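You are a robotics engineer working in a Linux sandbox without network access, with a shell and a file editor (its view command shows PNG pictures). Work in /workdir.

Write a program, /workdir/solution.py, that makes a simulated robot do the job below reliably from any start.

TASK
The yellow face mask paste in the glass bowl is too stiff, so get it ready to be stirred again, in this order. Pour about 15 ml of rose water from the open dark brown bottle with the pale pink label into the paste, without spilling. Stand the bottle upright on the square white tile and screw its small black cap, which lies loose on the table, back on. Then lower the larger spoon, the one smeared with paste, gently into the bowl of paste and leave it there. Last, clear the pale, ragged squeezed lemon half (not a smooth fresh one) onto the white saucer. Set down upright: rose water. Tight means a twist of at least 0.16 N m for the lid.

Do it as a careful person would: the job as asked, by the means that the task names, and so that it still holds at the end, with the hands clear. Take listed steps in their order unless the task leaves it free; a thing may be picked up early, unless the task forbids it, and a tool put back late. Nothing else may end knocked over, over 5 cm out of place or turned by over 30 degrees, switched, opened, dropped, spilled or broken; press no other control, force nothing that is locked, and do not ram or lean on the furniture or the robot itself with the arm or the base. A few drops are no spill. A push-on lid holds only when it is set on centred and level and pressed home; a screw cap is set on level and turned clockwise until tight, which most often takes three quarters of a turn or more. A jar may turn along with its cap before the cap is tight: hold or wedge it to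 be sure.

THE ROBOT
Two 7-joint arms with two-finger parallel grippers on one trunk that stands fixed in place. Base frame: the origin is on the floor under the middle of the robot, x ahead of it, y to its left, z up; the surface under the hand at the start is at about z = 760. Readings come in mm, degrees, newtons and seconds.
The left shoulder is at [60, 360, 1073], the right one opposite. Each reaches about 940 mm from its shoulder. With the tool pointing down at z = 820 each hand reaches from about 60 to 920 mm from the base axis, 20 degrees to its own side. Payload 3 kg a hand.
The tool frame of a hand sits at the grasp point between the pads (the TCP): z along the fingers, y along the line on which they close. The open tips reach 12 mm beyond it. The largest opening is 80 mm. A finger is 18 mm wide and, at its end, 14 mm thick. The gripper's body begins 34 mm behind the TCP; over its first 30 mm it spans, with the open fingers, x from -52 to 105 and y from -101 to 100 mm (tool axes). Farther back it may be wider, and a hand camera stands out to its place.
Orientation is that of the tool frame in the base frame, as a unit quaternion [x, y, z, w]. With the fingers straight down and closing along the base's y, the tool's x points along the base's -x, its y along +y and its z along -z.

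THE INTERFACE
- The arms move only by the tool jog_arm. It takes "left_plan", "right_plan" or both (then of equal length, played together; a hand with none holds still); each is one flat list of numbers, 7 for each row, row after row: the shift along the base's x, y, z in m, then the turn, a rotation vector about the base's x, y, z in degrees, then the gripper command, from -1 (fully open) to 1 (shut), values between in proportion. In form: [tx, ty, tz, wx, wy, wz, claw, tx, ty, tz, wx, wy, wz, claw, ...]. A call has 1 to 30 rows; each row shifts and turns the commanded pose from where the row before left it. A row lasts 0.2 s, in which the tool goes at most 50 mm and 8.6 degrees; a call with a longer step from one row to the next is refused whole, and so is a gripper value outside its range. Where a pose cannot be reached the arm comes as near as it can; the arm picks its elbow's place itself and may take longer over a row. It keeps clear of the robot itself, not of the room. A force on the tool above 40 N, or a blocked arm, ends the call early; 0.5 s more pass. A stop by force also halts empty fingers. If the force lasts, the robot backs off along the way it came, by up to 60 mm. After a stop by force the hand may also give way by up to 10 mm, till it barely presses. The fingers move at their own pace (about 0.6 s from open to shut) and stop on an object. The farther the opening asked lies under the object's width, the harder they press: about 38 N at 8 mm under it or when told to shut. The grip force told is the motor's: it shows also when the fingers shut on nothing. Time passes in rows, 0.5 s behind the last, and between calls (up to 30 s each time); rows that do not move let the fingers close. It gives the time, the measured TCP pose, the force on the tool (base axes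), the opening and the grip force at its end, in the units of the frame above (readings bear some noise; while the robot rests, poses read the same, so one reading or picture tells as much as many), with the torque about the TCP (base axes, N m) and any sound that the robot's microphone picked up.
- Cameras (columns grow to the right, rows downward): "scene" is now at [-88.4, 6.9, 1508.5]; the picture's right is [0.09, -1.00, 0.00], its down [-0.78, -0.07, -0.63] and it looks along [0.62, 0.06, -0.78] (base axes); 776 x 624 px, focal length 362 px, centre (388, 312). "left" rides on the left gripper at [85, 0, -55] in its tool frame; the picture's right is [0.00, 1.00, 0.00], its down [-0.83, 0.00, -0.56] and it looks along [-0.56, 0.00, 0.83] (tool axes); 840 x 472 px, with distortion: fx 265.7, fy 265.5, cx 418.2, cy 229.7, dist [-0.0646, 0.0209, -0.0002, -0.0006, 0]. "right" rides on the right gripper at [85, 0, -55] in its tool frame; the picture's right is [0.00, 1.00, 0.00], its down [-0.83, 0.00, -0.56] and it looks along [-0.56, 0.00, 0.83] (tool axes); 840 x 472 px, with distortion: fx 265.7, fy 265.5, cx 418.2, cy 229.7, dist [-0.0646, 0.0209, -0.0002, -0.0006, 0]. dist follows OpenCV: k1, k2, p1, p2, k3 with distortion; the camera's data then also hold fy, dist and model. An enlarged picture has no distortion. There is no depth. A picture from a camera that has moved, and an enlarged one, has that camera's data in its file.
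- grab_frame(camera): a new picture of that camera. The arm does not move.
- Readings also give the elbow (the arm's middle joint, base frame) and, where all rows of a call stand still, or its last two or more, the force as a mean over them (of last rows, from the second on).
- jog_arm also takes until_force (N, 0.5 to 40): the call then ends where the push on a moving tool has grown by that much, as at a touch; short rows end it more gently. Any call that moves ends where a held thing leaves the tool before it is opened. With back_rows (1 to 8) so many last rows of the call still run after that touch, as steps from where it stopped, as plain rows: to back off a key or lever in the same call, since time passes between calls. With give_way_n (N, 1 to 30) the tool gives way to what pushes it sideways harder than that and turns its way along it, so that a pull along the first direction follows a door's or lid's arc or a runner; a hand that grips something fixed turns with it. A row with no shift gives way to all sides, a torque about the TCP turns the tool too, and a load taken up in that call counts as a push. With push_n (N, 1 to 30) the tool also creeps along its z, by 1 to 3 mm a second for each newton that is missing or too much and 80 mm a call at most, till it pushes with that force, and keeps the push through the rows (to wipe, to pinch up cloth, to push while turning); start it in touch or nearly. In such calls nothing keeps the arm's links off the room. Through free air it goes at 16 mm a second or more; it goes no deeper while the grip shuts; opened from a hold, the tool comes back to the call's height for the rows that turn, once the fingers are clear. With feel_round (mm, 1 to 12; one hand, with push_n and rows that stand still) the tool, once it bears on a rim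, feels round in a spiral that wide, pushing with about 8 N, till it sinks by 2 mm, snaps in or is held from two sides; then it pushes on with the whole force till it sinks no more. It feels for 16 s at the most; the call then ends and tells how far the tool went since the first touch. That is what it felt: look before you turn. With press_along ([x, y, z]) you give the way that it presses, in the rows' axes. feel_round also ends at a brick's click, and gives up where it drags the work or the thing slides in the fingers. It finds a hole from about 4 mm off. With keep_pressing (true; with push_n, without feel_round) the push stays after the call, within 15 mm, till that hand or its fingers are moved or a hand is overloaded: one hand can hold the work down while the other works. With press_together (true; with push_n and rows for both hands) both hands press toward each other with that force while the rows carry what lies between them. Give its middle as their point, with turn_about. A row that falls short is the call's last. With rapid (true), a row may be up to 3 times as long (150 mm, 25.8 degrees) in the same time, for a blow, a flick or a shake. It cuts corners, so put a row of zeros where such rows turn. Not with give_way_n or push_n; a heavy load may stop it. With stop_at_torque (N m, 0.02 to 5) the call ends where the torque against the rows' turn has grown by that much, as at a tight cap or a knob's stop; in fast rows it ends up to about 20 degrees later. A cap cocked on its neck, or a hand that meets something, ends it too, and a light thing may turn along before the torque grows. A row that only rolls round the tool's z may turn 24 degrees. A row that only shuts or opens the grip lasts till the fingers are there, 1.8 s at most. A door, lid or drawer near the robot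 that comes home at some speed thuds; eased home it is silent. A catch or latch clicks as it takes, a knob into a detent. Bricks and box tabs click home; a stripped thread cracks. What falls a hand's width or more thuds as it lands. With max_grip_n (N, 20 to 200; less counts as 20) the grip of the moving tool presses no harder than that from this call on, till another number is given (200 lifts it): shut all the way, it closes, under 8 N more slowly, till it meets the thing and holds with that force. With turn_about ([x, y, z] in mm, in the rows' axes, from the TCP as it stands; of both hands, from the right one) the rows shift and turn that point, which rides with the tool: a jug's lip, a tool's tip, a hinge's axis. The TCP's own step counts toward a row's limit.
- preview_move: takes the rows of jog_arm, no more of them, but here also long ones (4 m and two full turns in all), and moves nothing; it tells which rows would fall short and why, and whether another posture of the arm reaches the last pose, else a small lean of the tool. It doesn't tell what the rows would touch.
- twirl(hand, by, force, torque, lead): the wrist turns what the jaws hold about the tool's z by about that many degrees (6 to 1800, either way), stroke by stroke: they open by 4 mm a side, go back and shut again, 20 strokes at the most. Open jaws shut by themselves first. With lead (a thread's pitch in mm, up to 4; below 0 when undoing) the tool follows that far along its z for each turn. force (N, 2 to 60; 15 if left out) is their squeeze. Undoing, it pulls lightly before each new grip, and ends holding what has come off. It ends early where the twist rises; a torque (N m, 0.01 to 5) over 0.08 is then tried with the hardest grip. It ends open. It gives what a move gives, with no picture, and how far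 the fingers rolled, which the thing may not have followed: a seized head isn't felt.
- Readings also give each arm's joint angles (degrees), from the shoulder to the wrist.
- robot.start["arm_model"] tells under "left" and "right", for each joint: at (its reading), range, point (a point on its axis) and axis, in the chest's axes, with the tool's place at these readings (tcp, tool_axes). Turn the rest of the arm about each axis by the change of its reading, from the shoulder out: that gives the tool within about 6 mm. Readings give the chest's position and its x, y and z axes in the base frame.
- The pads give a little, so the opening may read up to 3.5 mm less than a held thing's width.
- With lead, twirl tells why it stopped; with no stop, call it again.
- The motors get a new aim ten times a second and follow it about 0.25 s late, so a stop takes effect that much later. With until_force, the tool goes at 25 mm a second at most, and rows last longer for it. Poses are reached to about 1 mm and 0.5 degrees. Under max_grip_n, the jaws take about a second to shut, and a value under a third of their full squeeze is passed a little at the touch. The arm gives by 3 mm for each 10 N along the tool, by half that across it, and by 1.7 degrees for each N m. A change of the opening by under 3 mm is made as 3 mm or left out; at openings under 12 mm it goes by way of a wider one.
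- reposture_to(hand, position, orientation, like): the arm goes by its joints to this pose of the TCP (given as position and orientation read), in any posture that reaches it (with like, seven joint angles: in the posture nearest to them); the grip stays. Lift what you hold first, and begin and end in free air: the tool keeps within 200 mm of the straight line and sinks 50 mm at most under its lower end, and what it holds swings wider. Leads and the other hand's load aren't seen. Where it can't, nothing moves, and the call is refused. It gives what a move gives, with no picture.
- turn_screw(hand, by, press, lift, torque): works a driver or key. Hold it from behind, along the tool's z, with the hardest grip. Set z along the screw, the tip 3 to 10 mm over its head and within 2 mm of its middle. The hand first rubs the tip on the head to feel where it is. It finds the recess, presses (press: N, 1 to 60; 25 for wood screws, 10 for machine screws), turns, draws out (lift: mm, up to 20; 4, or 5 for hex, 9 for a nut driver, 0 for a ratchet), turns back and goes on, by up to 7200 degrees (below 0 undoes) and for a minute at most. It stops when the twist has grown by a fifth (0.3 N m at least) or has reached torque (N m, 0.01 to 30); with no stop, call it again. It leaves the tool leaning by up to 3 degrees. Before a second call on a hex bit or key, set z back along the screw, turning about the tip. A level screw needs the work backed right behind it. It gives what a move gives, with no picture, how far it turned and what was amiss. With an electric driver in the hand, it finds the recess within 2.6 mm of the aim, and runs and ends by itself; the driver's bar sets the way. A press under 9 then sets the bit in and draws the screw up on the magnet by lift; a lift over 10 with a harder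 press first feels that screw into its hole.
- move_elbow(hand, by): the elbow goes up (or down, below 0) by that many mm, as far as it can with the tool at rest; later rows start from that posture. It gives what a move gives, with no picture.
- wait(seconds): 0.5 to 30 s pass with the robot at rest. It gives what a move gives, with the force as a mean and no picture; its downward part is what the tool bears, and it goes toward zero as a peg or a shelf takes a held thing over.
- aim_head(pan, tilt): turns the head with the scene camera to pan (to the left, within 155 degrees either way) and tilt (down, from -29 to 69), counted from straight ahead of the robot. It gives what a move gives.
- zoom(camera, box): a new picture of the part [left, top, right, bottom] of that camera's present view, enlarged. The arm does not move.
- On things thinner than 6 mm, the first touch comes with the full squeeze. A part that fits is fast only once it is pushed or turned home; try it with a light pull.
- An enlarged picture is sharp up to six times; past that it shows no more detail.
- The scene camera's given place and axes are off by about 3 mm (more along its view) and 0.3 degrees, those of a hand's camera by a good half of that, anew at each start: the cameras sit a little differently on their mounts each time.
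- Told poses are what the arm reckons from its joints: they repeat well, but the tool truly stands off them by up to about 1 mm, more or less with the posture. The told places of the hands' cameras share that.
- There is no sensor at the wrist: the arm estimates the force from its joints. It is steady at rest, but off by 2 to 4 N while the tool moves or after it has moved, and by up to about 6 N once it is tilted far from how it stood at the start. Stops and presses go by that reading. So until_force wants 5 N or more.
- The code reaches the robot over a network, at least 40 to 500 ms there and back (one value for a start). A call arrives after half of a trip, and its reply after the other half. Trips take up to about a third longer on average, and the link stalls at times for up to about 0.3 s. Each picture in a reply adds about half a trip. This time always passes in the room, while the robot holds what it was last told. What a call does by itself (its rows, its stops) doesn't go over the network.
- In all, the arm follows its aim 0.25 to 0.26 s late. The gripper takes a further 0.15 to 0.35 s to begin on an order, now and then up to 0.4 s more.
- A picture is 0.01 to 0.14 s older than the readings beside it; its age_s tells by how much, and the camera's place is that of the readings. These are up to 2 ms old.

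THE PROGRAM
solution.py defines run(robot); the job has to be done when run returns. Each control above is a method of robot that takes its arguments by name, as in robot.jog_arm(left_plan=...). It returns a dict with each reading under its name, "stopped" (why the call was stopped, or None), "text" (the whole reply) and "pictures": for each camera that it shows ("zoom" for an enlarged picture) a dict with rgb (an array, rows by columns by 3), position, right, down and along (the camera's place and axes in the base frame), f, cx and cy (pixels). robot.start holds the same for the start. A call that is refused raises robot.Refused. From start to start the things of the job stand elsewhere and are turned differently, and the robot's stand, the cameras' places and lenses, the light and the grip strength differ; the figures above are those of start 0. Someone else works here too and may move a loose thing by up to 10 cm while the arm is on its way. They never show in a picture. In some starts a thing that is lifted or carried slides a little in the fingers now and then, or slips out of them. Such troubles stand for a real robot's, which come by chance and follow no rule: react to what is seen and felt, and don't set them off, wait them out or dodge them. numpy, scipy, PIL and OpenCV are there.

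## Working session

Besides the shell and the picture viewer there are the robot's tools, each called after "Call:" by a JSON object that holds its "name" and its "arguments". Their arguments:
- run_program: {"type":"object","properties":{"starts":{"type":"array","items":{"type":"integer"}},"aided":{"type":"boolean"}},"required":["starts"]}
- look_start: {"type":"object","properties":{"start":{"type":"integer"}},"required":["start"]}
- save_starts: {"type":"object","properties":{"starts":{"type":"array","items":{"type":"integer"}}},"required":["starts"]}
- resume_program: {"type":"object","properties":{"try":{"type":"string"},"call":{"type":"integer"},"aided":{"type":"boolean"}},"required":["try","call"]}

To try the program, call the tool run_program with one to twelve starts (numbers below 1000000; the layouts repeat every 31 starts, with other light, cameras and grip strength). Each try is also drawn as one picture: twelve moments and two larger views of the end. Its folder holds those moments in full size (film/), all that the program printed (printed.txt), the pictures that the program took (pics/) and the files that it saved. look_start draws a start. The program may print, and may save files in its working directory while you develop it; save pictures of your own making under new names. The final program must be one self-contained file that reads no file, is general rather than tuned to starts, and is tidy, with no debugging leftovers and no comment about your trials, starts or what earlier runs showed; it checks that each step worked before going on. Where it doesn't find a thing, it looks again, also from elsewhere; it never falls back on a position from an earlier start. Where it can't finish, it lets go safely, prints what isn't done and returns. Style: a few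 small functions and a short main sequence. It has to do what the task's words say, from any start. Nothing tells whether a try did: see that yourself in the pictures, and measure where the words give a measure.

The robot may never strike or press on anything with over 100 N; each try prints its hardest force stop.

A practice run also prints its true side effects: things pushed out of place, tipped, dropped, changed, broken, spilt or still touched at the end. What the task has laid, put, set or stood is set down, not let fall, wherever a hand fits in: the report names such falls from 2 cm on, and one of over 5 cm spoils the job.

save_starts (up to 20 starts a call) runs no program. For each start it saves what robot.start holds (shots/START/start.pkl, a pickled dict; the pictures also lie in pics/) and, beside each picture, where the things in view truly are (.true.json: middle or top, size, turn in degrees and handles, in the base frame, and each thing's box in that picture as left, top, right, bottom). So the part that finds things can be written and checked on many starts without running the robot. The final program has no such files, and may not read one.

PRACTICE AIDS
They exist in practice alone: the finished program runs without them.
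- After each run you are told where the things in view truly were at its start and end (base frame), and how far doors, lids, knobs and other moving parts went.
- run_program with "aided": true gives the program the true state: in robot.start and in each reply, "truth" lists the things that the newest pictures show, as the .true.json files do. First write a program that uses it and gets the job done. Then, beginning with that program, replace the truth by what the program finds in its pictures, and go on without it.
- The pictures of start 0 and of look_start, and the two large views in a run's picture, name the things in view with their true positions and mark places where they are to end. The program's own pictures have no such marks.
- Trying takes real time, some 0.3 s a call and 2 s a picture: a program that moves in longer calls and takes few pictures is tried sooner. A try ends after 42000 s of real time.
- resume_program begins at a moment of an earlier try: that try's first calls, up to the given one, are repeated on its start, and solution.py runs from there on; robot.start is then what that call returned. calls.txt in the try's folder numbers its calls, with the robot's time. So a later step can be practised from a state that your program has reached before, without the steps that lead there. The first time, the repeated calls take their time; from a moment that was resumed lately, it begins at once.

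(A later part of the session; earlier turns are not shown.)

```bash
cd /workdir && cat src/b_vision.py
```

```text
# ---------------------------------------------------------------- seeing

def project(picture, points):
    """Pixel columns and rows of points; far outside the picture for what lies behind the camera."""
    ray = np.asarray(points) - picture['position']
    depth = np.maximum(ray @ picture['along'], 1e-3)
    x, y = np.clip(ray @ picture['right'] / depth, -3, 3), np.clip(ray @ picture['down'] / depth, -3, 3)
    if picture.get('dist') is not None:
        k1, k2, p1, p2, k3 = picture['dist']
        r = x * x + y * y
        gain = 1 + k1 * r + k2 * r ** 2 + k3 * r ** 3
        x, y = x * gain + 2 * p1 * x * y + p2 * (r + 2 * x * x), y * gain + p1 * (r + 2 * y * y) + 2 * p2 * x * y
    return np.stack([picture['cx'] + picture['f'] * x, picture['cy'] + picture.get('fy', picture['f']) * y], -1)


def colours(picture, points, grain):
    """The colours seen at a table of points, smoothed to their spacing; zero outside the picture."""
    pixel = np.linalg.norm(points.mean((0, 1)) - picture['position']) / picture['f']
    image = cv2.GaussianBlur(picture['rgb'].astype(np.float32), (0, 0), max(0.5, 0.4 * grain / pixel))
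    return cv2.remap(image, project(picture, points).astype(np.float32), None, cv2.INTER_LINEAR)


class Map:
    """A picture laid onto level planes round a spot, so that things show in their true shape."""

    def __init__(self, picture, centre, reach, grain):
        steps = np.arange(-int(reach / grain), int(reach / grain) + 1) * grain
        self.picture, self.grain, self.floor = picture, grain, centre[2]
        self.spots = centre[0] + 1j * centre[1] + steps[:, None] + 1j * steps

    def layer(self, height, picture=None):
        level = np.full(self.spots.shape, self.floor + height)
        return colours(picture or self.picture, np.dstack([self.spots.real, self.spots.imag, level]), self.grain)

    def share(self, mask, outer, inner=0):
        """How much of a disc or ring round each spot the mask covers."""
        steps = np.arange(-int(outer / self.grain), int(outer / self.grain) + 1) * self.grain
        radius = np.hypot(steps[:, None], steps)
        ring = ((radius >= inner) & (radius <= outer)).astype(np.float32)
        return cv2.filter2D(mask.astype(np.float32), -1, ring / ring.sum()).clip(0, 1)

    def slopes(self, height):
        """How steeply the shade changes, as a multiple of the picture's grain, and which way."""
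        shade = self.layer(height).mean(2)
        inside = ndimage.binary_erosion(shade > 0, iterations=4)
        along_x, along_y = np.gradient(ndimage.gaussian_filter(np.log(shade + 8), 0.8))
        steepness = np.hypot(along_x, along_y) * inside
        return steepness / (2 * np.median(steepness[inside]) + 1e-4 if inside.any() else 1), np.arctan2(along_y, along_x)

    def edges(self, height):
        """Edge directions as doubled angles, near length 1 where an edge stands out of the grain."""
        steepness, angle = self.slopes(height)
        return ndimage.gaussian_filter(np.exp(2j * angle) * steepness ** 2 / (steepness ** 2 + 1), 0.7)

    def match(self, edges, outline):
        """For each spot, how well closed outlines laid there run along the edges."""
        normals = (np.roll(outline, 1, -1) - np.roll(outline, -1, -1)) * 1j
        cells, half = outline / self.grain, int(np.abs(outline).max() / self.grain) + 1
        kernel = np.zeros((2 * half + 1,) * 2, complex)
        np.add.at(kernel, (np.rint(cells.real).astype(int) + half, np.rint(cells.imag).astype(int) + half), normals ** 2 / np.abs(normals))
        kernel /= np.abs(normals).sum()
        return sum(cv2.filter2D(part(edges).astype(np.float32), -1, part(kernel), borderType=cv2.BORDER_CONSTANT)
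                   for part in (np.real, np.imag))


def yellow(view, height, least_blue=0.32, most_blue=1.0):
    """Where a layer is yellow. Pale things often burn out in an enlarged picture, so the whole one counts too."""
    red, green, blue = np.moveaxis([view.layer(height), view.layer(height, view.picture['whole'])], -1, 0)
    hue = (red > 90) & (green > 0.78 * red) & (green < 1.12 * red) & (blue < np.maximum(0.77 * green, 2 * green - 275))
    return np.any(hue & (blue >= least_blue * red) & (blue < most_blue * red), 0)


def white(rgb):
    return (rgb.min(-1) > 115) & (rgb.min(-1) > 0.8 * rgb.max(-1))


def stone(rgb):
    """The usual colour of the dark table top."""
    shade = rgb.mean(-1)
    dark = (shade > 0) & (shade < 110)
    return np.median(rgb[dark], 0) + 1 if dark.any() else np.full(3, 50.0)


def darker(rgb, ratio):
    return (rgb.mean(-1) > 0) & (rgb.mean(-1) < ratio * stone(rgb).mean())


def reddish(rgb):
    red, green, _ = np.moveaxis(ndimage.gaussian_filter(rgb, (0.7, 0.7, 0)) / stone(rgb), -1, 0)
    return ramp((red - green) / np.maximum(green, 0.7), 0.03, 0.085)


def ramp(value, low, high):
    return np.clip((value - low) / (high - low), 0, 1)


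def bottle_cue(view):
    def glass(z, radius):
        layer = view.layer(z)
        return view.share(np.maximum(reddish(layer) * darker(layer, 1.5), darker(layer, 0.5)), radius)

    body = [view.share(np.maximum(reddish(layer), ~darker(layer, 1.8)), 21) for layer in map(view.layer, (2, 35))]
    return ramp(np.prod(body, 0) * (glass(66, 20) * glass(80, 14) * glass(103, 13)) ** 0.5, 0, 0.4)


def black_cue(view):
    return ramp(view.share(darker(view.layer(13), 1.5), 14), 0.6, 0.9)


def cap_cue(view):
    """A small dark patch full of edges, in calm surroundings."""
    busy = view.slopes(13)[0] > 2
    return black_cue(view) * ramp(view.share(busy, 22) - view.share(busy, 48, 34), 0, 0.8)


def bowl_cue(view):
    return ramp(view.share(yellow(view, 15), 30), 0.05, 0.25)


def glass_cue(view):
    return (1 - bowl_cue(view)) * (1 - tile_cue(view))


def tile_cue(view):
    return ramp(view.share(white(view.layer(7)), 46), 0.2, 0.6)


def saucer_cue(view):
    return ramp(view.share(white(view.layer(15)), 68), 0.2, 0.6)


def spoon_cue(view):
    paste = yellow(view, 7)
    return ramp(view.share(paste, 16), 0.1, 0.3) * ramp(view.share(paste, 40, 30), 0.3, 0.1)


def lemon_cue(view):
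    """A pale lump of the right size, without the deep yellow of fresh peel."""
    pale, fresh = yellow(view, 16), yellow(view, 16, 0, 0.3)
    lump = view.share(pale, 27) * ramp(view.share(pale, 20), 0.6, 0.9) * ramp(view.share(pale, 44, 36), 0.4, 0.1)
    return lump * ramp(view.share(fresh, 36), 0.12, 0.05)


def polygon(*corners):
    return np.concatenate([np.linspace(a, b, int(2 * abs(b - a)) + 1, endpoint=False) for a, b in zip(corners, corners[1:] + corners[:1])])


CIRCLE = np.exp(2j * np.pi * np.arange(360) / 360)
SPOON_HEAD = 27 * CIRCLE.real + 17j * CIRCLE.imag * (1 - 0.12 * CIRCLE.real)


class Kind(namedtuple('Kind', 'radius height level outline symmetry cue grain least')):
    """A thing's size; its outline at some level and the turn that repeats it; its colour cue; search grain and least score."""

    @property
    def extent(self):
        return self.radius + 15 if self.outline is None else max(self.radius, np.abs(self.outline).max())

    def turned(self, yaw):
        return None if self.outline is None else self.outline * np.exp(1j * np.radians(yaw))


THINGS = {
    'bottle': Kind(22, 103, 103, 12.5 * CIRCLE, 0, bottle_cue, 1, 0.4),
    'cap': Kind(19, 33, 13, None, 0, cap_cue, 1.5, 0.45),
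    'bowl': Kind(57, 48, 47, 55.5 * CIRCLE, 0, bowl_cue, 2, 0.42),
    'empty bowl': Kind(57, 48, 47, 55.5 * CIRCLE, 0, glass_cue, 2, 0.4),
    'tile': Kind(62, 7, 6, polygon(50 + 50j, -50 + 50j, -50 - 50j, 50 - 50j), 90, tile_cue, 3, 0.6),
    'saucer': Kind(75, 20, 18, 74 * CIRCLE, 0, saucer_cue, 3, 0.6),
    'spoon': Kind(18, 14, 9, polygon(*SPOON_HEAD[190::10], *SPOON_HEAD[:171:10], -60 + 3j, -148 + 6.5j, -148 - 6.5j, -60 - 3j), 360, spoon_cue, 3, 0.55),
    'lemon': Kind(30, 32, 16, None, 0, lemon_cue, 2, 0.68),
}
HANDLE = Kind(7, 4, 2, polygon(3j, -87 + 6.5j, -87 - 6.5j, -3j), 360, lambda view: 1.0, 1, 0.35)
Sight = namedtuple('Sight', 'place yaw score tilt', defaults=[0])


def search(picture, kind, centre, reach, grain, yaws, taken=(), outline=None):
    """The best place and turn for a kind of thing within reach of centre, outside the taken posts. A function may give the outline for each yaw."""
    view = Map(picture, centre, reach + kind.extent + 25, grain)
    cue = kind.cue(view) * (np.abs(view.spots - complex(*centre[:2])) <= reach)
    for x, y, radius, _ in taken:
        cue *= np.abs(view.spots - complex(x, y)) > radius
    edges, best = view.edges(kind.level), Sight(centre, 0, -1)
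    for yaw in yaws:
        lines = outline(yaw) if outline else kind.turned(yaw)
        score = cue if lines is None else cue * view.match(edges, lines)
        if score.max() > best.score:
            peak = view.spots.flat[score.argmax()]
            weight = np.maximum(score - 0.85 * score.max() + 1e-9, 0) * (np.abs(view.spots - peak) < 4 * grain)
            spot = (view.spots * weight).sum() / weight.sum()
            best = Sight(np.array([spot.real, spot.imag, centre[2]]), yaw, float(score.max()))
    return best


def detect(picture, name, centre, reach, taken=()):
    """Searches coarsely, then finely round the best find."""
    kind = THINGS[name]
    rough = search(picture, kind, centre, reach, kind.grain, np.arange(0, kind.symmetry + 1, 4), taken)
    yaws = rough.yaw + np.arange(-3, 4) if kind.symmetry else [0]
    return search(picture, kind, rough.place, 4 * kind.grain, kind.grain / 2, yaws, taken)


def cap_face(picture, place, yaw):
    """The rim of the cap's end that faces the camera, and that end's normal. The cap lies along yaw, or stands if that is None."""
    middle, axis = (place + 10 * UP, UP) if yaw is None else (place + 16.5 * UP, heading(yaw))
    eye = picture['position'] - middle
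    axis = np.copysign(1, axis @ eye) * axis
    across = unit(np.cross(eye, axis))
    return middle + 10 * axis + 16.2 * (np.outer(CIRCLE.real, across) + np.outer(CIRCLE.imag, np.cross(axis, across)))[::10], axis


def detect_cap(picture, place):
    """Tells also whether the cap stands as it should (tilt 0), lies with its black hollow toward yaw (90) or is upside down (180)."""
    def outline(yaw):
        rim, axis = cap_face(picture, place, yaw)
        rays = np.vstack([rim, rim[0], rim[:19] - 20 * axis, rim[18:]]) - picture['position']
        eye = picture['position'] - place - kind.level * UP
        return polygon(*(eye - rays * eye[2] / rays[:, 2:]) @ (1, 1j, 0))

    kind = THINGS['cap']._replace(cue=black_cue)
    for reach in (25, 5):
        place, yaw, score, _ = search(picture, kind, place, reach, 0.7, [None, *range(0, 180, 5)], outline=outline)
    rim, axis = cap_face(picture, place, yaw)
    shade = np.percentile(colours(picture, np.linspace(rim.mean(0), rim, 17)[10:14], 1).mean(2), 20)
    hollow = axis if shade < 0.25 * stone(Map(picture, place, 50, 2).layer(0)).mean() else -axis
    return Sight(place, bearing(hollow), score, round(90 + 90 * hollow[2]))


def fit(picture, centre, outlines, reach, grain, span):
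    """The place in space of level outlines near centre, and their score; their apparent size tells their height."""
    view = Map(picture, centre, reach + span * np.abs(outlines).max() + 10 * grain, grain)
    edges, near, finds = view.edges(0), np.abs(view.spots - complex(*centre[:2])) < reach, []
    for scale in np.geomspace(1 / span, span, 41):
        score = near * view.match(edges, scale * np.array(outlines))
        weight = np.maximum(score - 0.9 * score.max(), 0) + 1e-12
        finds.append((score.max(), scale, (view.spots * weight).sum() / weight.sum()))
    score, scale, spot = np.array(finds).T
    weight = np.maximum(score.real - 0.85 * score.real.max(), 1e-12) * (np.abs(np.arange(41) - score.real.argmax()) <= 3)
    spot, scale = np.average(spot, weights=weight), np.average(scale.real, weights=weight)
    seen = np.array([spot.real, spot.imag, centre[2]])
    return picture['position'] + (seen - picture['position']) / scale, score.real.max()


def reframed(picture, origin, axes):
    """The picture with its camera's data told in another frame."""
    return dict(picture, position=(picture['position'] - origin) @ axes, **{key: picture[key] @ axes for key in ('right', 'down', 'along')})


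def mounting_error(picture):
    """How far a hand's camera sits from its told place, in the tool's frame, as the open fingers in its picture show."""
    side = polygon(38.6 - 14.8j, 47.6 - 5.8j, 48.3 - 5.8j, 48.3 + 9.4j, 53.2 + 9.4j, 53.2 - 5.8j, 54.8 - 5.8j, 65.5 - 21.5j)
    true = np.array([0, -1.1, 10.9])
    seen, score = fit(reframed(picture, 0, np.eye(3)[:, [1, 2, 0]]), true, [side, -side.conj()], 8, 0.4, 1.1)
    return np.roll(true - seen, 1) * (score > 0.3)


def liquid_depth(picture, mouth):
    """How far under the mouth the grey water meets the dark far wall; not a number if that is not seen."""
    depths = np.arange(30, 100, 0.1)
    rays = np.array([heading(bearing(mouth - picture['position']) + a) for a in range(-40, 41)])
    wall = ndimage.gaussian_filter(colours(picture, mouth + 19.25 * rays[:, None] - depths[:, None] * UP, 0.1).mean(2), 2)
    water = np.median(wall[:, -40:])
    edges = [depths[dry][-1] for dry in wall < 0.65 * water if dry.any()]
    return np.median(edges) if len(edges) > 30 and water > 30 else np.nan


def obstacles(pictures, known):
    """Posts for the other things on the table: columns that look unlike stone in every picture."""
    views = [Map(picture, MIDDLE, 900, 10) for picture in pictures]
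    spots = views[0].spots
    inner = np.abs(spots - complex(*MIDDLE[:2])) < 250

    def plain(view, z):
        tint = view.layer(z) / stone(view.layer(0)[inner])
        return (tint.min(2) > 0) & (tint.max(2) < 1.5)

    labels, _ = ndimage.label(ndimage.binary_opening(plain(views[0], 0), np.ones((7, 7))))
    top = np.uint8(labels == np.bincount(labels[inner & (labels > 0)], minlength=1).argmax())
    solid = ndimage.binary_erosion(cv2.fillConvexPoly(top, cv2.boxPoints(cv2.minAreaRect(cv2.findNonZero(top))).astype(np.int32), 1), iterations=3)
    for x, y, radius, _ in known:
        solid &= np.abs(spots - complex(x, y)) > radius + 25
    heights = np.zeros(spots.shape)
    for z in range(30, 110, 10):
        solid &= ~ndimage.binary_erosion(np.any([plain(view, z) for view in views], 0))
        heights[solid] = z + 5
    heights = ndimage.maximum_filter(ndimage.grey_opening(heights, 3), 2)[::2, ::2]
    return [(spot.real, spot.imag, 10, TABLE + z) for spot, z in zip(spots[::2, ::2].flat, heights.flat) if z]
```

```bash
cd /workdir && cat src/c_rig.py
```

```text
# ---------------------------------------------------------------- robot and table

Option = namedtuple('Option', 'arm route cost', defaults=[0])


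def footprint(name, sight):
    """Posts (x, y, radius, top) that cover a thing."""
    stations, kind = np.arange(0, 150, 20) if name == 'spoon' else [0], THINGS[name]
    return [(*(sight.place - back * heading(sight.yaw))[:2], kind.radius, sight.place[2] + kind.height) for back in stations]


class Rig:
    """The robot with its latest readings, and what it has seen on the table."""

    def __init__(self, robot):
        self.robot, self.state, self.frames = robot, dict(robot.start), {}
        self.arms = self.left, self.right = Arm(self, 'left'), Arm(self, 'right')
        self.loose, self.seen, self.fixed = list(THINGS), {}, []
        self.floors, self.goal_depth = dict.fromkeys(THINGS, TABLE), None

    def call(self, control, **arguments):
        reply = getattr(self.robot, control)(**arguments)
        self.state.update(reply)
        if 'camera' not in arguments:
            self.frames = {}
        return reply

    def photo(self, camera, box=None):
        """A new picture, or the enlarged part of one, with a hand camera's place put right."""
        reply = self.call('zoom', camera=camera, box=box) if box else self.call('grab_frame', camera=camera)
        picture = reply['pictures']['zoom' if box else camera]
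        if camera == 'scene':
            return picture
        arm = getattr(self, camera)
        return dict(picture, position=picture['position'] + arm.pose[1] @ arm.camera_error)

    def frame(self, camera):
        """A camera's whole picture, taken since the last move."""
        if camera not in self.frames:
            self.frames[camera] = self.photo(camera)
        return self.frames[camera]

    def zoom(self, camera, centre, radius, height=0):
        """An enlarged picture of an upright cylinder, as far as the camera sees it."""
        whole = self.frame(camera)
        ring = centre + radius * np.array([heading(yaw) for yaw in range(0, 360, 15)])
        pixels = project(whole, np.vstack([ring, ring + height * UP])).clip(0, whole['rgb'].shape[1::-1])
        box = [int(v) for v in (*pixels.min(0), *pixels.max(0))]
        return dict(self.photo(camera, box) if np.ptp(pixels, axis=0).min() > 12 else whole, whole=whole)

    def inspect(self, name, camera, place):
        """A close look for a thing at a place."""
        kind, place = THINGS[name], at(place, self.floors[name])
        picture = self.zoom(camera, place, kind.extent + 30, kind.height)
        return detect_cap(picture, place) if name == 'cap' else detect(picture, name, place, 25)

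    def lookalikes(self, name, eye):
        """Posts over what could be taken for a thing: the paste in the bowl, or the bottle's neck as it appears against the table."""
        if name == 'cap' and 'bottle' in self.seen:
            foot = self.seen['bottle'].place
            return [(*(foot + (foot - eye) * z / max(eye[2] - foot[2] - z, 1))[:2], 26, 0) for z in range(0, 101, 10)]
        return self.posts_of('bowl') if name in ('lemon', 'spoon', 'empty bowl') else []

    def scan(self, name, camera, centre, reach, picture=None):
        """Looks over an area, then closely at its likeliest spots: the thing's sight, or None."""
        kind, best = THINGS[name], None
        picture = picture or self.zoom(camera, centre, reach + kind.extent, kind.height)
        taken = self.lookalikes(name, picture['position'])
        for _ in range(4):
            guess = detect(picture, name, at(centre, self.floors[name]), reach, taken)
            sight = self.inspect(name, camera, guess.place) if guess.score > 0.1 else guess
            if sight.score > (best.score if best else kind.least):
                best = sight
            if sight.score > kind.least + 0.18:
                break
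            taken.append((*guess.place[:2], max(kind.radius, 30), 0))
        return best

    def locate(self, name, camera):
        """Sees a thing again: where it was, even if half hidden, or as far off as someone may have put it."""
        place, yaw, _, tilt = self.seen.pop(name)
        sight = self.inspect(name, camera, place)
        if sight.score < THINGS[name].least * (0.55 if apart(sight.place, place) < 4 else 1):
            sight = self.scan(name, camera, place, 130)
        if not sight:
            raise Trouble(f'the {name} is no longer to be seen where it was')
        if tilt == sight.tilt == 90:  # from above, the two ends of a lying cap look alike
            sight = sight._replace(yaw=yaw + wrapped(2 * (sight.yaw - yaw)) / 2)
        self.seen[name] = sight
        return sight

    def confirm(self, name, camera):
        """Makes sure at the last moment that a thing, by now half hidden by the hand, is still in its place."""
        place = self.seen[name].place
        sight = self.inspect(name, camera, place)
        if sight.score < 0.3 * THINGS[name].least or apart(sight.place, place) > 10:
            raise Trouble(f'the {name} has been moved')

    def posts_of(self, name):
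        return footprint(name, self.seen[name]) if name in self.seen else []

    def posts(self, *but):
        return self.fixed + [post for name in self.seen if name not in but for post in self.posts_of(name)]

    def settle(self, *names):
        """From now on these things are only obstacles."""
        for name in names:
            self.fixed += self.posts_of(name)
            self.seen.pop(name, None)
            self.loose.remove(name)

    def choose(self, options, posts, opening):
        """The option with the most room, less its cost, that the robot's own preview confirms."""
        rated = []
        for arm in {option.arm for option in options}:
            own = [option for option in options if option.arm is arm]
            rated += zip(arm.foresee([option.route for option in own], posts, opening)[0], own)
        rated.sort(key=lambda pair: pair[1].cost - pair[0] if pair[0] > 0.2 else 2 - pair[0])
        for rating, option in rated[:15]:
            if rating > -0.3 and option.arm.reaches(option.route):
                return option
        raise Blocked('there is no free way for the hand')


def survey(rig, *needed):
    """Finds the loose things from the head; the hands' cameras then search the table for needed ones that it misses."""
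    for arm in rig.arms:
        arm.go_home()
    rig.call('aim_head', pan=0, tilt=48)
    picture = rig.zoom('scene', MIDDLE, 480)
    for name in rig.loose:
        sight = rig.scan(name, 'scene', MIDDLE, 560, picture)
        if sight and not (name in rig.seen and apart(sight.place, rig.seen[name].place) < 12):
            rig.seen[name] = sight
    if not rig.fixed:
        rig.fixed = obstacles([rig.frame(camera) for camera in ('scene', 'left', 'right')], rig.posts())
    for name in needed:
        if name not in rig.seen:
            rig.seen[name] = hunt(rig, name)


def hunt(rig, name):
    """Searches the table part by part, each from above with the nearer hand's camera."""
    for x, y in ((-180, -100), (-180, 100), (120, -100), (120, 100), (0, -300), (0, 300)):
        arm, place = rig.left if y > 0 else rig.right, MIDDLE + (x, y, 0)
        yaws = bearing(arm.home[0] - place) + np.arange(-45, 46, 15)
        lookouts = [Option(arm, [(at(place + 200 * heading(yaw), TABLE + 300), aim(yaw, 90))]) for yaw in yaws]
        arm.go(rig.choose(lookouts, rig.posts(), OPEN).route[0], speed=45, swing=8)
        sight = rig.scan(name, arm.side, place, 220)
        arm.go_home()
        if sight:
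            return sight
    raise Trouble(f'the {name} is nowhere to be seen')


def approach(rig, name, plan, looks):
    """Follows a plan's route for its first poses, looking at the thing from each and planning anew if it has been moved.

    Tells the arm and the rest of the route, fitted to the last look.
    """
    for _ in range(4):
        arm, route, _ = plan(rig.seen[name])
        for i in range(looks):
            arm.move(route[i], speed=20) if i else arm.go(route[0])
            before, now = rig.seen[name], rig.locate(name, arm.side)
            turn = wrapped(now.yaw - before.yaw) if name == 'spoon' or now.tilt == 90 else 0
            if apart(before.place, now.place) > (15 if i else 30) or abs(turn) > 12 or now.tilt != before.tilt:
                arm.move(*route[:i][::-1], raised(route[0]), speed=20)
                break
            route = [turned(shifted(pose, now.place - before.place), spin(UP, turn), now.place) for pose in route]
        else:
            return arm, route[looks:]
    raise Trouble(f'the {name} does not stay put')
```

```bash
cd /workdir && cat src/d_steps.py
```

```text
Grip = namedtuple('Grip', 'looks opening force narrowest widest')
GRIPS = {'bottle': Grip(2, 80, 35, 38, 47), 'cap': Grip(2, 60, 25, 28, 36), 'spoon': Grip(1, 40, 25, 5, 14), 'lemon': Grip(2, 80, 20, 25, 66)}


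def lift(rig, arm, name, height):
    """Grips and raises a thing, and remembers where it can be put back."""
    arm.shut(GRIPS[name])
    arm.load = Load(name, rig.seen.pop(name), arm.pose, arm.width)
    arm.move(shifted(arm.pose, height * UP), speed=10)


def reach(rig, name, options):
    """Brings open jaws round a thing by the best of the options for its sight. Their routes have the hold as their third pose."""
    def plan(sight):
        option = rig.choose(list(options(sight)), rig.posts(name), grip.opening)
        option.arm.opening = grip.opening
        return option._replace(route=option.route[:3])

    grip = GRIPS[name]
    arm, rest = approach(rig, name, plan, grip.looks)
    arm.move(*rest, speed=10)
    return arm


def pick(rig, name, options):
    arm = reach(rig, name, options)
    rig.confirm(name, arm.side)
    lift(rig, arm, name, 60)
    return arm


def put_back(arm):
    origin = arm.load.origin
    if np.linalg.norm(arm.pose[0] - origin[0]) > 70:
        arm.go(shifted(origin, 60 * UP))
    arm.touch_down(origin)


def release(arm, gap):
    """Opens the jaws by gap and backs out along the fingers."""
    arm.open(arm.width + gap)
    arm.move(backed(arm.pose, 75), speed=15)


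def let_go(arm):
    """Puts back what the hand still carries, and draws the hand clear."""
    arm.rest()
    if arm.load and arm.width > arm.load.width / 2:
        put_back(arm)
    if arm.pose[0][2] < SAFE - 30:
        release(arm, 24)
    arm.open(OPEN)


# ---------------------------------------------------------------- rose water

YAWS = np.arange(50, 410, 10)
DOSE = 15000 / (np.pi * 19.25 ** 2)
MOUTH = np.array([-2.5, 0, 53]) @ aim(0, 22)


def find_ring(rig, guess, radii):
    """Where a level ring just under the right hand's camera is."""
    centre, score = fit(rig.zoom('right', guess, radii[-1] + 14), guess, np.outer(radii, CIRCLE), 10, 0.15, 1.25)
    if score < 0.35:
        raise Trouble('the top of the bottle is not where it should be')
    return centre


def find_mouth(rig):
    position, rotation = rig.right.pose
    return find_ring(rig, position + rotation @ MOUTH, (11.5, 13.55))


def gripping(rig, yaw):
    """The right hand's poses on its way to the standing bottle."""
    hold = at(rig.seen['bottle'].place, rig.floors['bottle'] + 103) - aim(yaw, 22) @ MOUTH, aim(yaw, 22)
    return [shifted(backed(hold, 80), 110 * UP), backed(hold, 80), hold]


def centre_on_bottle(rig):
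    """Brings the open jaws evenly round the bottle that stands between them."""
    rig.seen['bottle'] = Sight(at(find_mouth(rig), rig.floors['bottle']), 0, 1)
    rig.right.move(gripping(rig, bearing(rig.right.pose[1][:, 2]))[-1], speed=4)


def reach_bottle(rig, sequels):
    """Brings the right hand to the bottle; sequels tell for each allowed yaw what is to follow, and at what cost."""
    def options(_):
        for yaw, (arm, sequel, cost) in sequels.items():
            route = gripping(rig, yaw)
            yield Option(arm, [*route, raised(route[-1]), *sequel], cost)

    reach(rig, 'bottle', options)
    centre_on_bottle(rig)


def held_mouth(rig):
    """Where the mouth of the upright bottle is in the tool's frame."""
    position, rotation = rig.right.pose
    mouth = (find_mouth(rig) - position) @ rotation
    if np.linalg.norm(mouth - MOUTH) > 4:
        raise Trouble('the bottle slides in the fingers')
    return mouth


def lift_bottle(rig):
    """Grips the bottle and raises it bit by bit, making sure that it comes along."""
    lift(rig, rig.right, 'bottle', 14)
    for _ in range(2):
        held_mouth(rig)
        rig.right.move(shifted(rig.right.pose, 14 * UP), speed=10)
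    return held_mouth(rig)


def peeking(place, yaw):
    """The pose from which the hand's camera sees a place past the bottle, which leans too little to run."""
    return at(place - 60 * heading(yaw), TABLE + 150), aim(yaw, 67)


def pouring(bowl, yaw, roll, mouth, angle):
    """The hand's pose with the bottle tilted by angle, its lip over the paste and its side clear of the rim."""
    cos, sin, toward = *heading(angle)[:2], yaw - roll
    lip = bowl - 18 * heading(toward) + (60 + abs(roll) / 4 + (39 * cos + 8) / sin) * UP
    rotation = tip(toward, angle) @ aim(yaw, 22)
    return lip - tip(toward, angle) @ heading(toward) * 11.5 - rotation @ mouth, rotation


def pourings(rig, mouth, angle, now):
    """Ways to pour for each yaw and roll of the hand: a look, the tilt and the way back."""
    bowl, options = rig.seen['bowl'].place, []
    for yaw, roll in product(YAWS, range(-60, 61, 20)):
        leaning, low, brim, tilted = (pouring(bowl, yaw, roll, mouth, a) for a in (45, 58, angle - 8, angle))
        coming = [peeking(bowl, yaw), shifted(leaning, 35 * UP), low]
        options.append(Option(rig.right, [*coming, brim, tilted, *coming[::-1]], abs(roll) / 150 + abs(yaw - now) / 400))
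    return options


def reach_to_pour(rig):
    """Brings the hand to the bottle from a side from which the wrist can go on to pour, unless it is still there."""
    if rig.right.pose[0][2] < TABLE + 70:
        return
    survey(rig, 'bottle', 'bowl', 'tile')
    routes = [option.route for option in pourings(rig, MOUTH, 86, 0)]
    ratings, sequels = rig.right.foresee(routes, rig.posts('bottle'), 42)[0], {}
    for yaw in YAWS:
        options = pourings(rig, MOUTH, 86, yaw)
        sequels[yaw] = options[np.argmax(ratings - [option.cost for option in options])]
    reach_bottle(rig, sequels)


def water_depth(rig):
    """How deep the settled water stands under the mouth of the standing bottle."""
    rig.call('wait', seconds=4)
    mouth = find_mouth(rig)
    depth = np.mean([liquid_depth(rig.zoom('right', mouth, 14), mouth) for _ in range(3)])
    if np.isnan(depth):
        raise Trouble('the level of the rose water is not to be seen')
    return depth


def draining(depth):
    """The tilt at which the bottle runs down to that depth."""
    return 53.5 + depth / 2.3


def tilt_bottle(rig, mouth, angle):
    """Tilts the bottle over the bowl until the flow has ended, and brings it upright again."""
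    def plan(_):
        return rig.choose(pourings(rig, mouth, angle, rig.right.winding(rig.right.pose)), rig.posts(), 42)

    arm, (leaning, low, brim, tilted, *back) = approach(rig, 'bowl', plan, 1)
    arm.move(leaning, low, speed=12, swing=3)
    try:
        rig.confirm('bowl', 'right')
        arm.move(brim, speed=12, swing=3)
        arm.move(tilted, swing=0.8)
        rig.call('wait', seconds=5)
    finally:
        arm.move(*back, speed=12, swing=4)


def pour(rig):
    """Pours in portions. The bottle is stood down after each, and its level tells how far to tilt it for the next."""
    reach_to_pour(rig)
    depth = water_depth(rig)
    rig.goal_depth, bias = rig.goal_depth or depth + DOSE, 0
    for count in range(1, 8):
        lacking = rig.goal_depth - depth
        if lacking < 1.2:
            return
        angle = draining(depth + (0.7 if lacking > 8 else 0.9) * lacking) + bias
        tilt_bottle(rig, lift_bottle(rig), angle)
        put_back(rig.right)
        rig.right.open(OPEN)
        centre_on_bottle(rig)
        depth = water_depth(rig)
        bias = min(0.3 * bias + 0.7 * (angle - draining(depth)), count / 2)
    raise Trouble('too little rose water has run out')


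def stand_bottle(rig):
    def plan(sight):
        poses = [(sight.place + 110 * UP - aim(yaw, 22) @ mouth, aim(yaw, 22)) for yaw in YAWS]
        return rig.choose([Option(rig.right, [peeking(sight.place, yaw), shifted(pose, 60 * UP), pose, backed(pose, 75)],
                                  abs(yaw - rig.right.winding(rig.right.pose)) / 400) for yaw, pose in zip(YAWS, poses)], rig.posts('tile'), OPEN)

    reach_to_pour(rig)
    mouth = lift_bottle(rig)
    arm, (above, standing, _) = approach(rig, 'tile', plan, 1)
    arm.move(above, speed=15, swing=5)
    arm.touch_down(standing)
    arm.open(OPEN)
    rig.seen['bottle'] = Sight(at(find_mouth(rig), TABLE), 0, 1)
    release(arm, 0)
    arm.move(shifted(arm.pose, 70 * UP))
    if apart(rig.locate('tile', 'right').place, rig.seen['bottle'].place) > 22:
        raise Trouble('the bottle does not stand on the middle of the tile')
    rig.floors['bottle'] = TABLE + 7
    rig.settle('tile')


# ---------------------------------------------------------------- cap

SKEWS = np.arange(-40, 41, 10)
CAP_TOP = (16.2,)


def upright_cap(rig):
    if rig.seen['cap'].tilt:
        raise Blocked('the cap does not lie with its opening down')
    return rig.seen['cap']


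def cap_taking(sight, yaw, pitch=40):
    hold = sight.place + 17 * UP, aim(yaw, pitch)
    return [shifted(backed(hold, 110), 70 * UP), backed(hold, 60), hold]


def capping(mouth, yaw):
    """The left hand's poses: beside the mouth, over it, at both ends of a stroke, and away."""
    over, end = (mouth + 29 * UP, aim(yaw, 40)), (mouth, aim(yaw - 20, 40))
    return [shifted(over, -80 * heading(yaw)), over, (mouth, aim(yaw + 20, 40)), end, backed(end, 75)]


def hold_bottle(rig):
    """Grips the standing bottle from a side that leaves the left hand a way to the cap, and with it to the neck."""
    mouth, posts = at(rig.seen['bottle'].place, rig.floors['bottle'] + 103), rig.posts('bottle')
    ratings, postures = rig.right.foresee([gripping(rig, yaw) for yaw in YAWS], posts, OPEN)
    to_neck = [rig.left.foresee([capping(mouth, yaw + 180 + skew) for yaw in YAWS], posts, 44, postures)[0] - abs(skew) / 200 for skew in SKEWS]
    to_cap = [rig.left.foresee([cap_taking(upright_cap(rig), yaw)] * len(YAWS), rig.posts('cap'), 60, postures)[0] for yaw in YAWS[::2]]
    ratings = np.min([ratings, np.max(to_neck, 0), np.max(to_cap, 0)], 0)
    reach_bottle(rig, {yaw: Option(rig.right, [], 1 - rating + abs(yaw - 110) / 600) for yaw, rating in zip(YAWS, ratings) if rating > 0})
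    rig.right.shut(GRIPS['bottle'])


def take_cap(rig, cappings):
    """Picks the cap up with the left hand, turned if possible as it will be at the neck, so that the way there is short and level."""
    def options(_):
        for yaw, (arm, route, cost) in product(YAWS, cappings):
            taking = cap_taking(upright_cap(rig), yaw)
            turn = abs(arm.winding(taking[-1]) - arm.winding(route[0]))
            yield Option(arm, taking + arm.way(route[0], taking[-1]) + [shifted(pose, 30 * UP) for pose in route[2:4]], cost + turn / 400)

    pick(rig, 'cap', options)


def press_cap(rig, mouth, top):
    """Presses the centred cap down, feeling round if it catches; tells whether it has gone over the neck."""
    for feeling in ({}, {'feel_round': 3}):
        rig.left.rest(12, push_n=7, press_along=[0, 0, -1], **feeling)
        rig.left.rest(3, push_n=1, press_along=[0, 0, -1])
        if find_ring(rig, rig.left.pose[0] + top, CAP_TOP)[2] - mouth[2] < 13:
            return True
    return False


def set_cap_on(rig, mouth, over):
    """Centres the cap over the neck as the holding hand's camera shows it, and sets it on so that it stays when let go."""
    arm = rig.left
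    for _ in range(4):
        arm.move(over, speed=8)
        top = find_ring(rig, over[0], CAP_TOP) - arm.pose[0]
        arm.move((mouth + 22 * UP - top, over[1]), speed=3)
        if press_cap(rig, mouth, top):
            load = arm.load
            arm.open(44)
            seat = find_ring(rig, mouth + 9 * UP, CAP_TOP)
            if apart(seat, mouth) < 3:
                return
            arm.move((seat - 3 * UP, over[1]), speed=3)
            arm.shut(GRIPS['cap'])
            arm.load = load
        arm.move((at(arm.pose[0], over[0][2]), over[1]), speed=5)
    raise Trouble('the cap does not go onto the neck')


def stroke(rig, start, angle):
    """Grips the cap, turns it clockwise and lets go; tells the twist that both hands bore at the end."""
    def twist():
        return (rig.left.read('torque')[2] - rig.right.read('torque')[2]) / 2

    arm = rig.left
    arm.move(start)
    arm.shut(GRIPS['cap'])
    arm.play(arm.rows([turned(shifted(start, -angle / 90 * UP), spin(UP, -angle), start[0])], 5, 4.5))
    loaded = twist()
    arm.open(44)
    return loaded - twist()


def cap_bottle(rig):
    survey(rig, 'bottle', 'cap')
    hold_bottle(rig)
    arm, mouth, facing = rig.left, find_mouth(rig), bearing(-rig.right.pose[1][:, 2])
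    cappings = [Option(arm, capping(mouth, facing + skew), abs(skew) / 120) for skew in SKEWS]
    ratings, _ = arm.foresee([option.route for option in cappings], rig.posts('bottle'), 44)
    take_cap(rig, [option._replace(cost=option.cost - rating) for option, rating in zip(cappings, ratings)])
    beside, over, start, *_ = rig.choose(cappings, rig.posts('bottle'), 44).route
    arm.go(beside)
    set_cap_on(rig, mouth, over)
    firm = 0
    for count in range(16):
        twist = stroke(rig, shifted(start, (1 - 0.5 * min(count, 6)) * UP), 15 if firm else 40)
        firm = firm + 1 if twist > 0.25 else 0
        if firm == 2:
            break
    release(arm, 10)
    top = find_ring(rig, mouth + 4 * UP, CAP_TOP)
    release(rig.right, 40)
    if firm < 2 or top[2] - mouth[2] > 5.5:
        raise Trouble('the cap has not come tight')
    rig.settle('bottle', 'cap')


# ---------------------------------------------------------------- spoon and lemon

SPOON_GRIP = np.array([-35.0, 0.0, 8.0])


def spoon_rest(bowl, yaw):
    """The pose of the spoon's middle when it rests in the bowl, its head toward yaw and its handle on the rim."""
    return bowl + 46 * UP - 49 * heading(yaw), tip(yaw, 26) @ spin(UP, yaw)


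def spoon_layings(rig, arm, grasp, step):
    """Ways to see the bowl beside the held spoon and lower it in, at a cost where its handle would be in the way of the lemon."""
    bowl, later = rig.seen['bowl'].place, rig.posts_of('lemon') + rig.posts_of('saucer')
    for yaw in range(-180, 180, step):
        middle, axes = spoon_rest(bowl, yaw)
        pose = middle + axes @ SPOON_GRIP, axes @ grasp
        side = np.sign((bowl - arm.points[0]) @ pose[1][:, 1])
        look = raised((bowl - pose[1] @ (0, 80 * side, 210), pose[1]))
        crowding = sum(max(0, 1.5 - apart(bowl - 120 * heading(yaw), post) / 90) for post in later)
        yield Option(arm, [look, shifted(pose, 100 * UP), pose, backed(pose, 75), look], crowding)


def check_spoon(rig, arm, grasp):
    """Makes sure that the handle rises out of the bowl, and notes it as an obstacle."""
    middle, axes = spoon_rest(rig.locate('bowl', arm.side).place, bearing(arm.pose[1] @ grasp[0]))
    picture = reframed(rig.zoom(arm.side, middle, 100, 40), middle, axes)
    if search(picture, HANDLE, np.zeros(3), 25, HANDLE.grain, range(-30, 31, 2)).score < HANDLE.least:
        raise Trouble('the spoon does not lie in the bowl')
    rig.fixed += [(x, y, 18, z + 12) for x, y, z in middle - np.outer((15, 45, 75), axes[:, 0])]


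def spoon_takings(sight):
    axes = spin(UP, sight.yaw)
    for pitch, flip in product((45, 52, 60, 80, 100, 115), (0, 180)):
        hold = sight.place + axes @ (SPOON_GRIP + (-61, 0, 7)), axes @ aim(0, pitch) @ spin(UP, flip)
        yield [backed(shifted(hold, 30 * axes[:, 0]), 125), shifted(hold, 40 * UP), hold], abs(pitch - 75) / 150


def lay_spoon(rig):
    def options(sight):
        for arm, (taking, cost) in product(rig.arms, spoon_takings(sight)):
            for _, route, crowding in spoon_layings(rig, arm, spin(UP, -sight.yaw) @ taking[-1][1], 20):
                yield Option(arm, taking + arm.way(route[0], taking[-1]) + route[1:-1], cost + crowding)

    survey(rig, 'spoon', 'bowl')
    rig.left.go(shifted(rig.left.home, (-80, 220, 30)))
    arm = pick(rig, 'spoon', options)
    grasp = spin(UP, -arm.load.sight.yaw) @ arm.load.origin[1]
    _, (above, resting, _, look) = approach(rig, 'bowl', lambda _: rig.choose(list(spoon_layings(rig, arm, grasp, 10)), rig.posts(), 26), 1)
    arm.move(above, shifted(resting, 25 * UP), speed=15)
    arm.move(resting, speed=4)
    release(arm, 17)
    arm.move(look)
    check_spoon(rig, arm, grasp)
    rig.settle('spoon')


STANCES = [aim(yaw, pitch) for yaw in range(-180, 180, 15) for pitch in (48, 55, 65, 80)]


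def lemon_takings(sight, upward=-UP):
    """The upward direction in the tool's frame tells the preferred pitch."""
    for rotation in STANCES:
        hold = sight.place + 17 * UP, rotation
        yield [backed(hold, 140), backed(hold, 60), hold], np.linalg.norm(rotation[2] - upward)


def lemon_laying(rig, arms, upward):
    options = []
    for arm, rotation in product(arms, STANCES):
        pose = at(rig.seen['saucer'].place - 20 * rotation[:, 2], TABLE + 22), rotation
        options.append(Option(arm, [backed(pose, 110), shifted(pose, 40 * UP), pose, backed(pose, 75)], np.linalg.norm(rotation[2] - upward)))
    return rig.choose(options, rig.posts('lemon', 'saucer'), 66)


def clear_lemon(rig):
    def options(sight):
        arm, (laying, *_), _ = lemon_laying(rig, rig.arms, aim(0, 80)[2])
        return [Option(arm, taking + arm.way(laying, taking[-1]), cost) for taking, cost in lemon_takings(sight, laying[1][2])]

    survey(rig, 'lemon', 'saucer')
    arm = pick(rig, 'lemon', options)
    _, (above, resting, _) = approach(rig, 'saucer', lambda _: lemon_laying(rig, [arm], arm.load.origin[1][2]), 1)
    arm.move(above, speed=15)
    arm.touch_down(resting)
    release(arm, 16)
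    lemon = rig.inspect('lemon', arm.side, resting[0])
    if lemon.score < 0.4 or apart(lemon.place, rig.locate('saucer', arm.side).place) > 40:
        raise Trouble('the lemon does not lie on the saucer')


# ---------------------------------------------------------------- things that lie awkwardly

def righting(sight, rotation):
    """By how much the hand that holds a fallen cap has to pitch, as far as it can, to tip the opening downward."""
    pitch = np.degrees(np.arctan2(-rotation[2, 2], rotation[2, 0]))
    forward = rotation[:, 0] @ heading(sight.yaw) > 0 if sight.tilt == 90 else pitch < 80
    return (116 if forward else 42) - pitch if sight.tilt else 0


def cap_takings(sight):
    for yaw, pitch in product((sight.yaw, sight.yaw + 180) if sight.tilt == 90 else YAWS[::2], (42, 55, 80, 103, 116)):
        yield cap_taking(sight, yaw, pitch), pitch / 1000 - abs(righting(sight, aim(yaw, pitch))) / 30


def relay(rig, name):
    """Lays a thing on a free spot that both hands reach, pointing ahead; a fallen cap is tipped over on the way."""
    survey(rig, name)
    takings = {'cap': cap_takings, 'spoon': spoon_takings, 'lemon': lemon_takings}[name]
    arm = pick(rig, name, lambda sight: [Option(arm, *taking) for arm, taking in product(rig.arms, takings(sight))])
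    _, sight, (position, rotation), _ = arm.load
    hold, posts, options = (position, spin(rotation[:, 1], -righting(sight, rotation)) @ rotation), rig.posts(), []
    for x, y, turn in product(range(500, 701, 50), range(-150, 151, 50), range(0, 360, 30)):
        laid = sight._replace(place=np.array([x, y, TABLE]), yaw=sight.yaw + turn)
        gap = min(apart(own, post) - own[2] - post[2] for own, post in product(footprint(name, laid), posts))
        if gap > 15:
            pose = turned(shifted(hold, laid.place - sight.place), spin(UP, turn), laid.place)
            ahead = laid.yaw if name == 'spoon' else bearing(pose[1][:, 2])
            cost = abs(wrapped(ahead)) / 180 + apart(pose[0], (550, 0)) / 500 - min(gap, 80) / 80
            options.append(Option(arm, [shifted(pose, 40 * UP), pose, backed(pose, 75)], cost))
    above, pose, _ = rig.choose(options, posts, GRIPS[name].opening).route
    arm.go(above)
    arm.touch_down(shifted(pose, 2 * UP))
    release(arm, 20)


# ---------------------------------------------------------------- the job

Step = namedtuple('Step', 'name action movable')
STEPS = [
    Step('pour the rose water', pour, None),
    Step('stand the bottle on the tile', stand_bottle, None),
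    Step('screw the cap on', cap_bottle, 'cap'),
    Step('lay the spoon in the bowl', lay_spoon, 'spoon'),
    Step('clear the lemon onto the saucer', clear_lemon, 'lemon'),
]


def clear_hands(rig):
    for action, arm in product((let_go, let_go, Arm.go_home), rig.arms):
        try:
            action(arm)
        except (Trouble, rig.robot.Refused) as trouble:
            print(f'While clearing the hands: {trouble}')


def attempt(rig, step):
    """Tries a step up to eight times. After a failure the hands are cleared, and a thing that could not be got at is laid anew."""
    awkward = None
    for _ in range(8):
        try:
            if awkward:
                relay(rig, awkward)
            step.action(rig)
            return True
        except (Trouble, rig.robot.Refused) as trouble:
            print(f'Trying to {step.name}: {trouble}')
            awkward = step.movable if isinstance(trouble, Blocked) else None
            clear_hands(rig)
    return False


def run(robot):
    rig, remaining = Rig(robot), list(STEPS)
    while remaining and attempt(rig, remaining[0]):
        del remaining[0]
    clear_hands(rig)
    print('Not done: ' + '; '.join(step.name for step in remaining) if remaining else 'Done.')
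```

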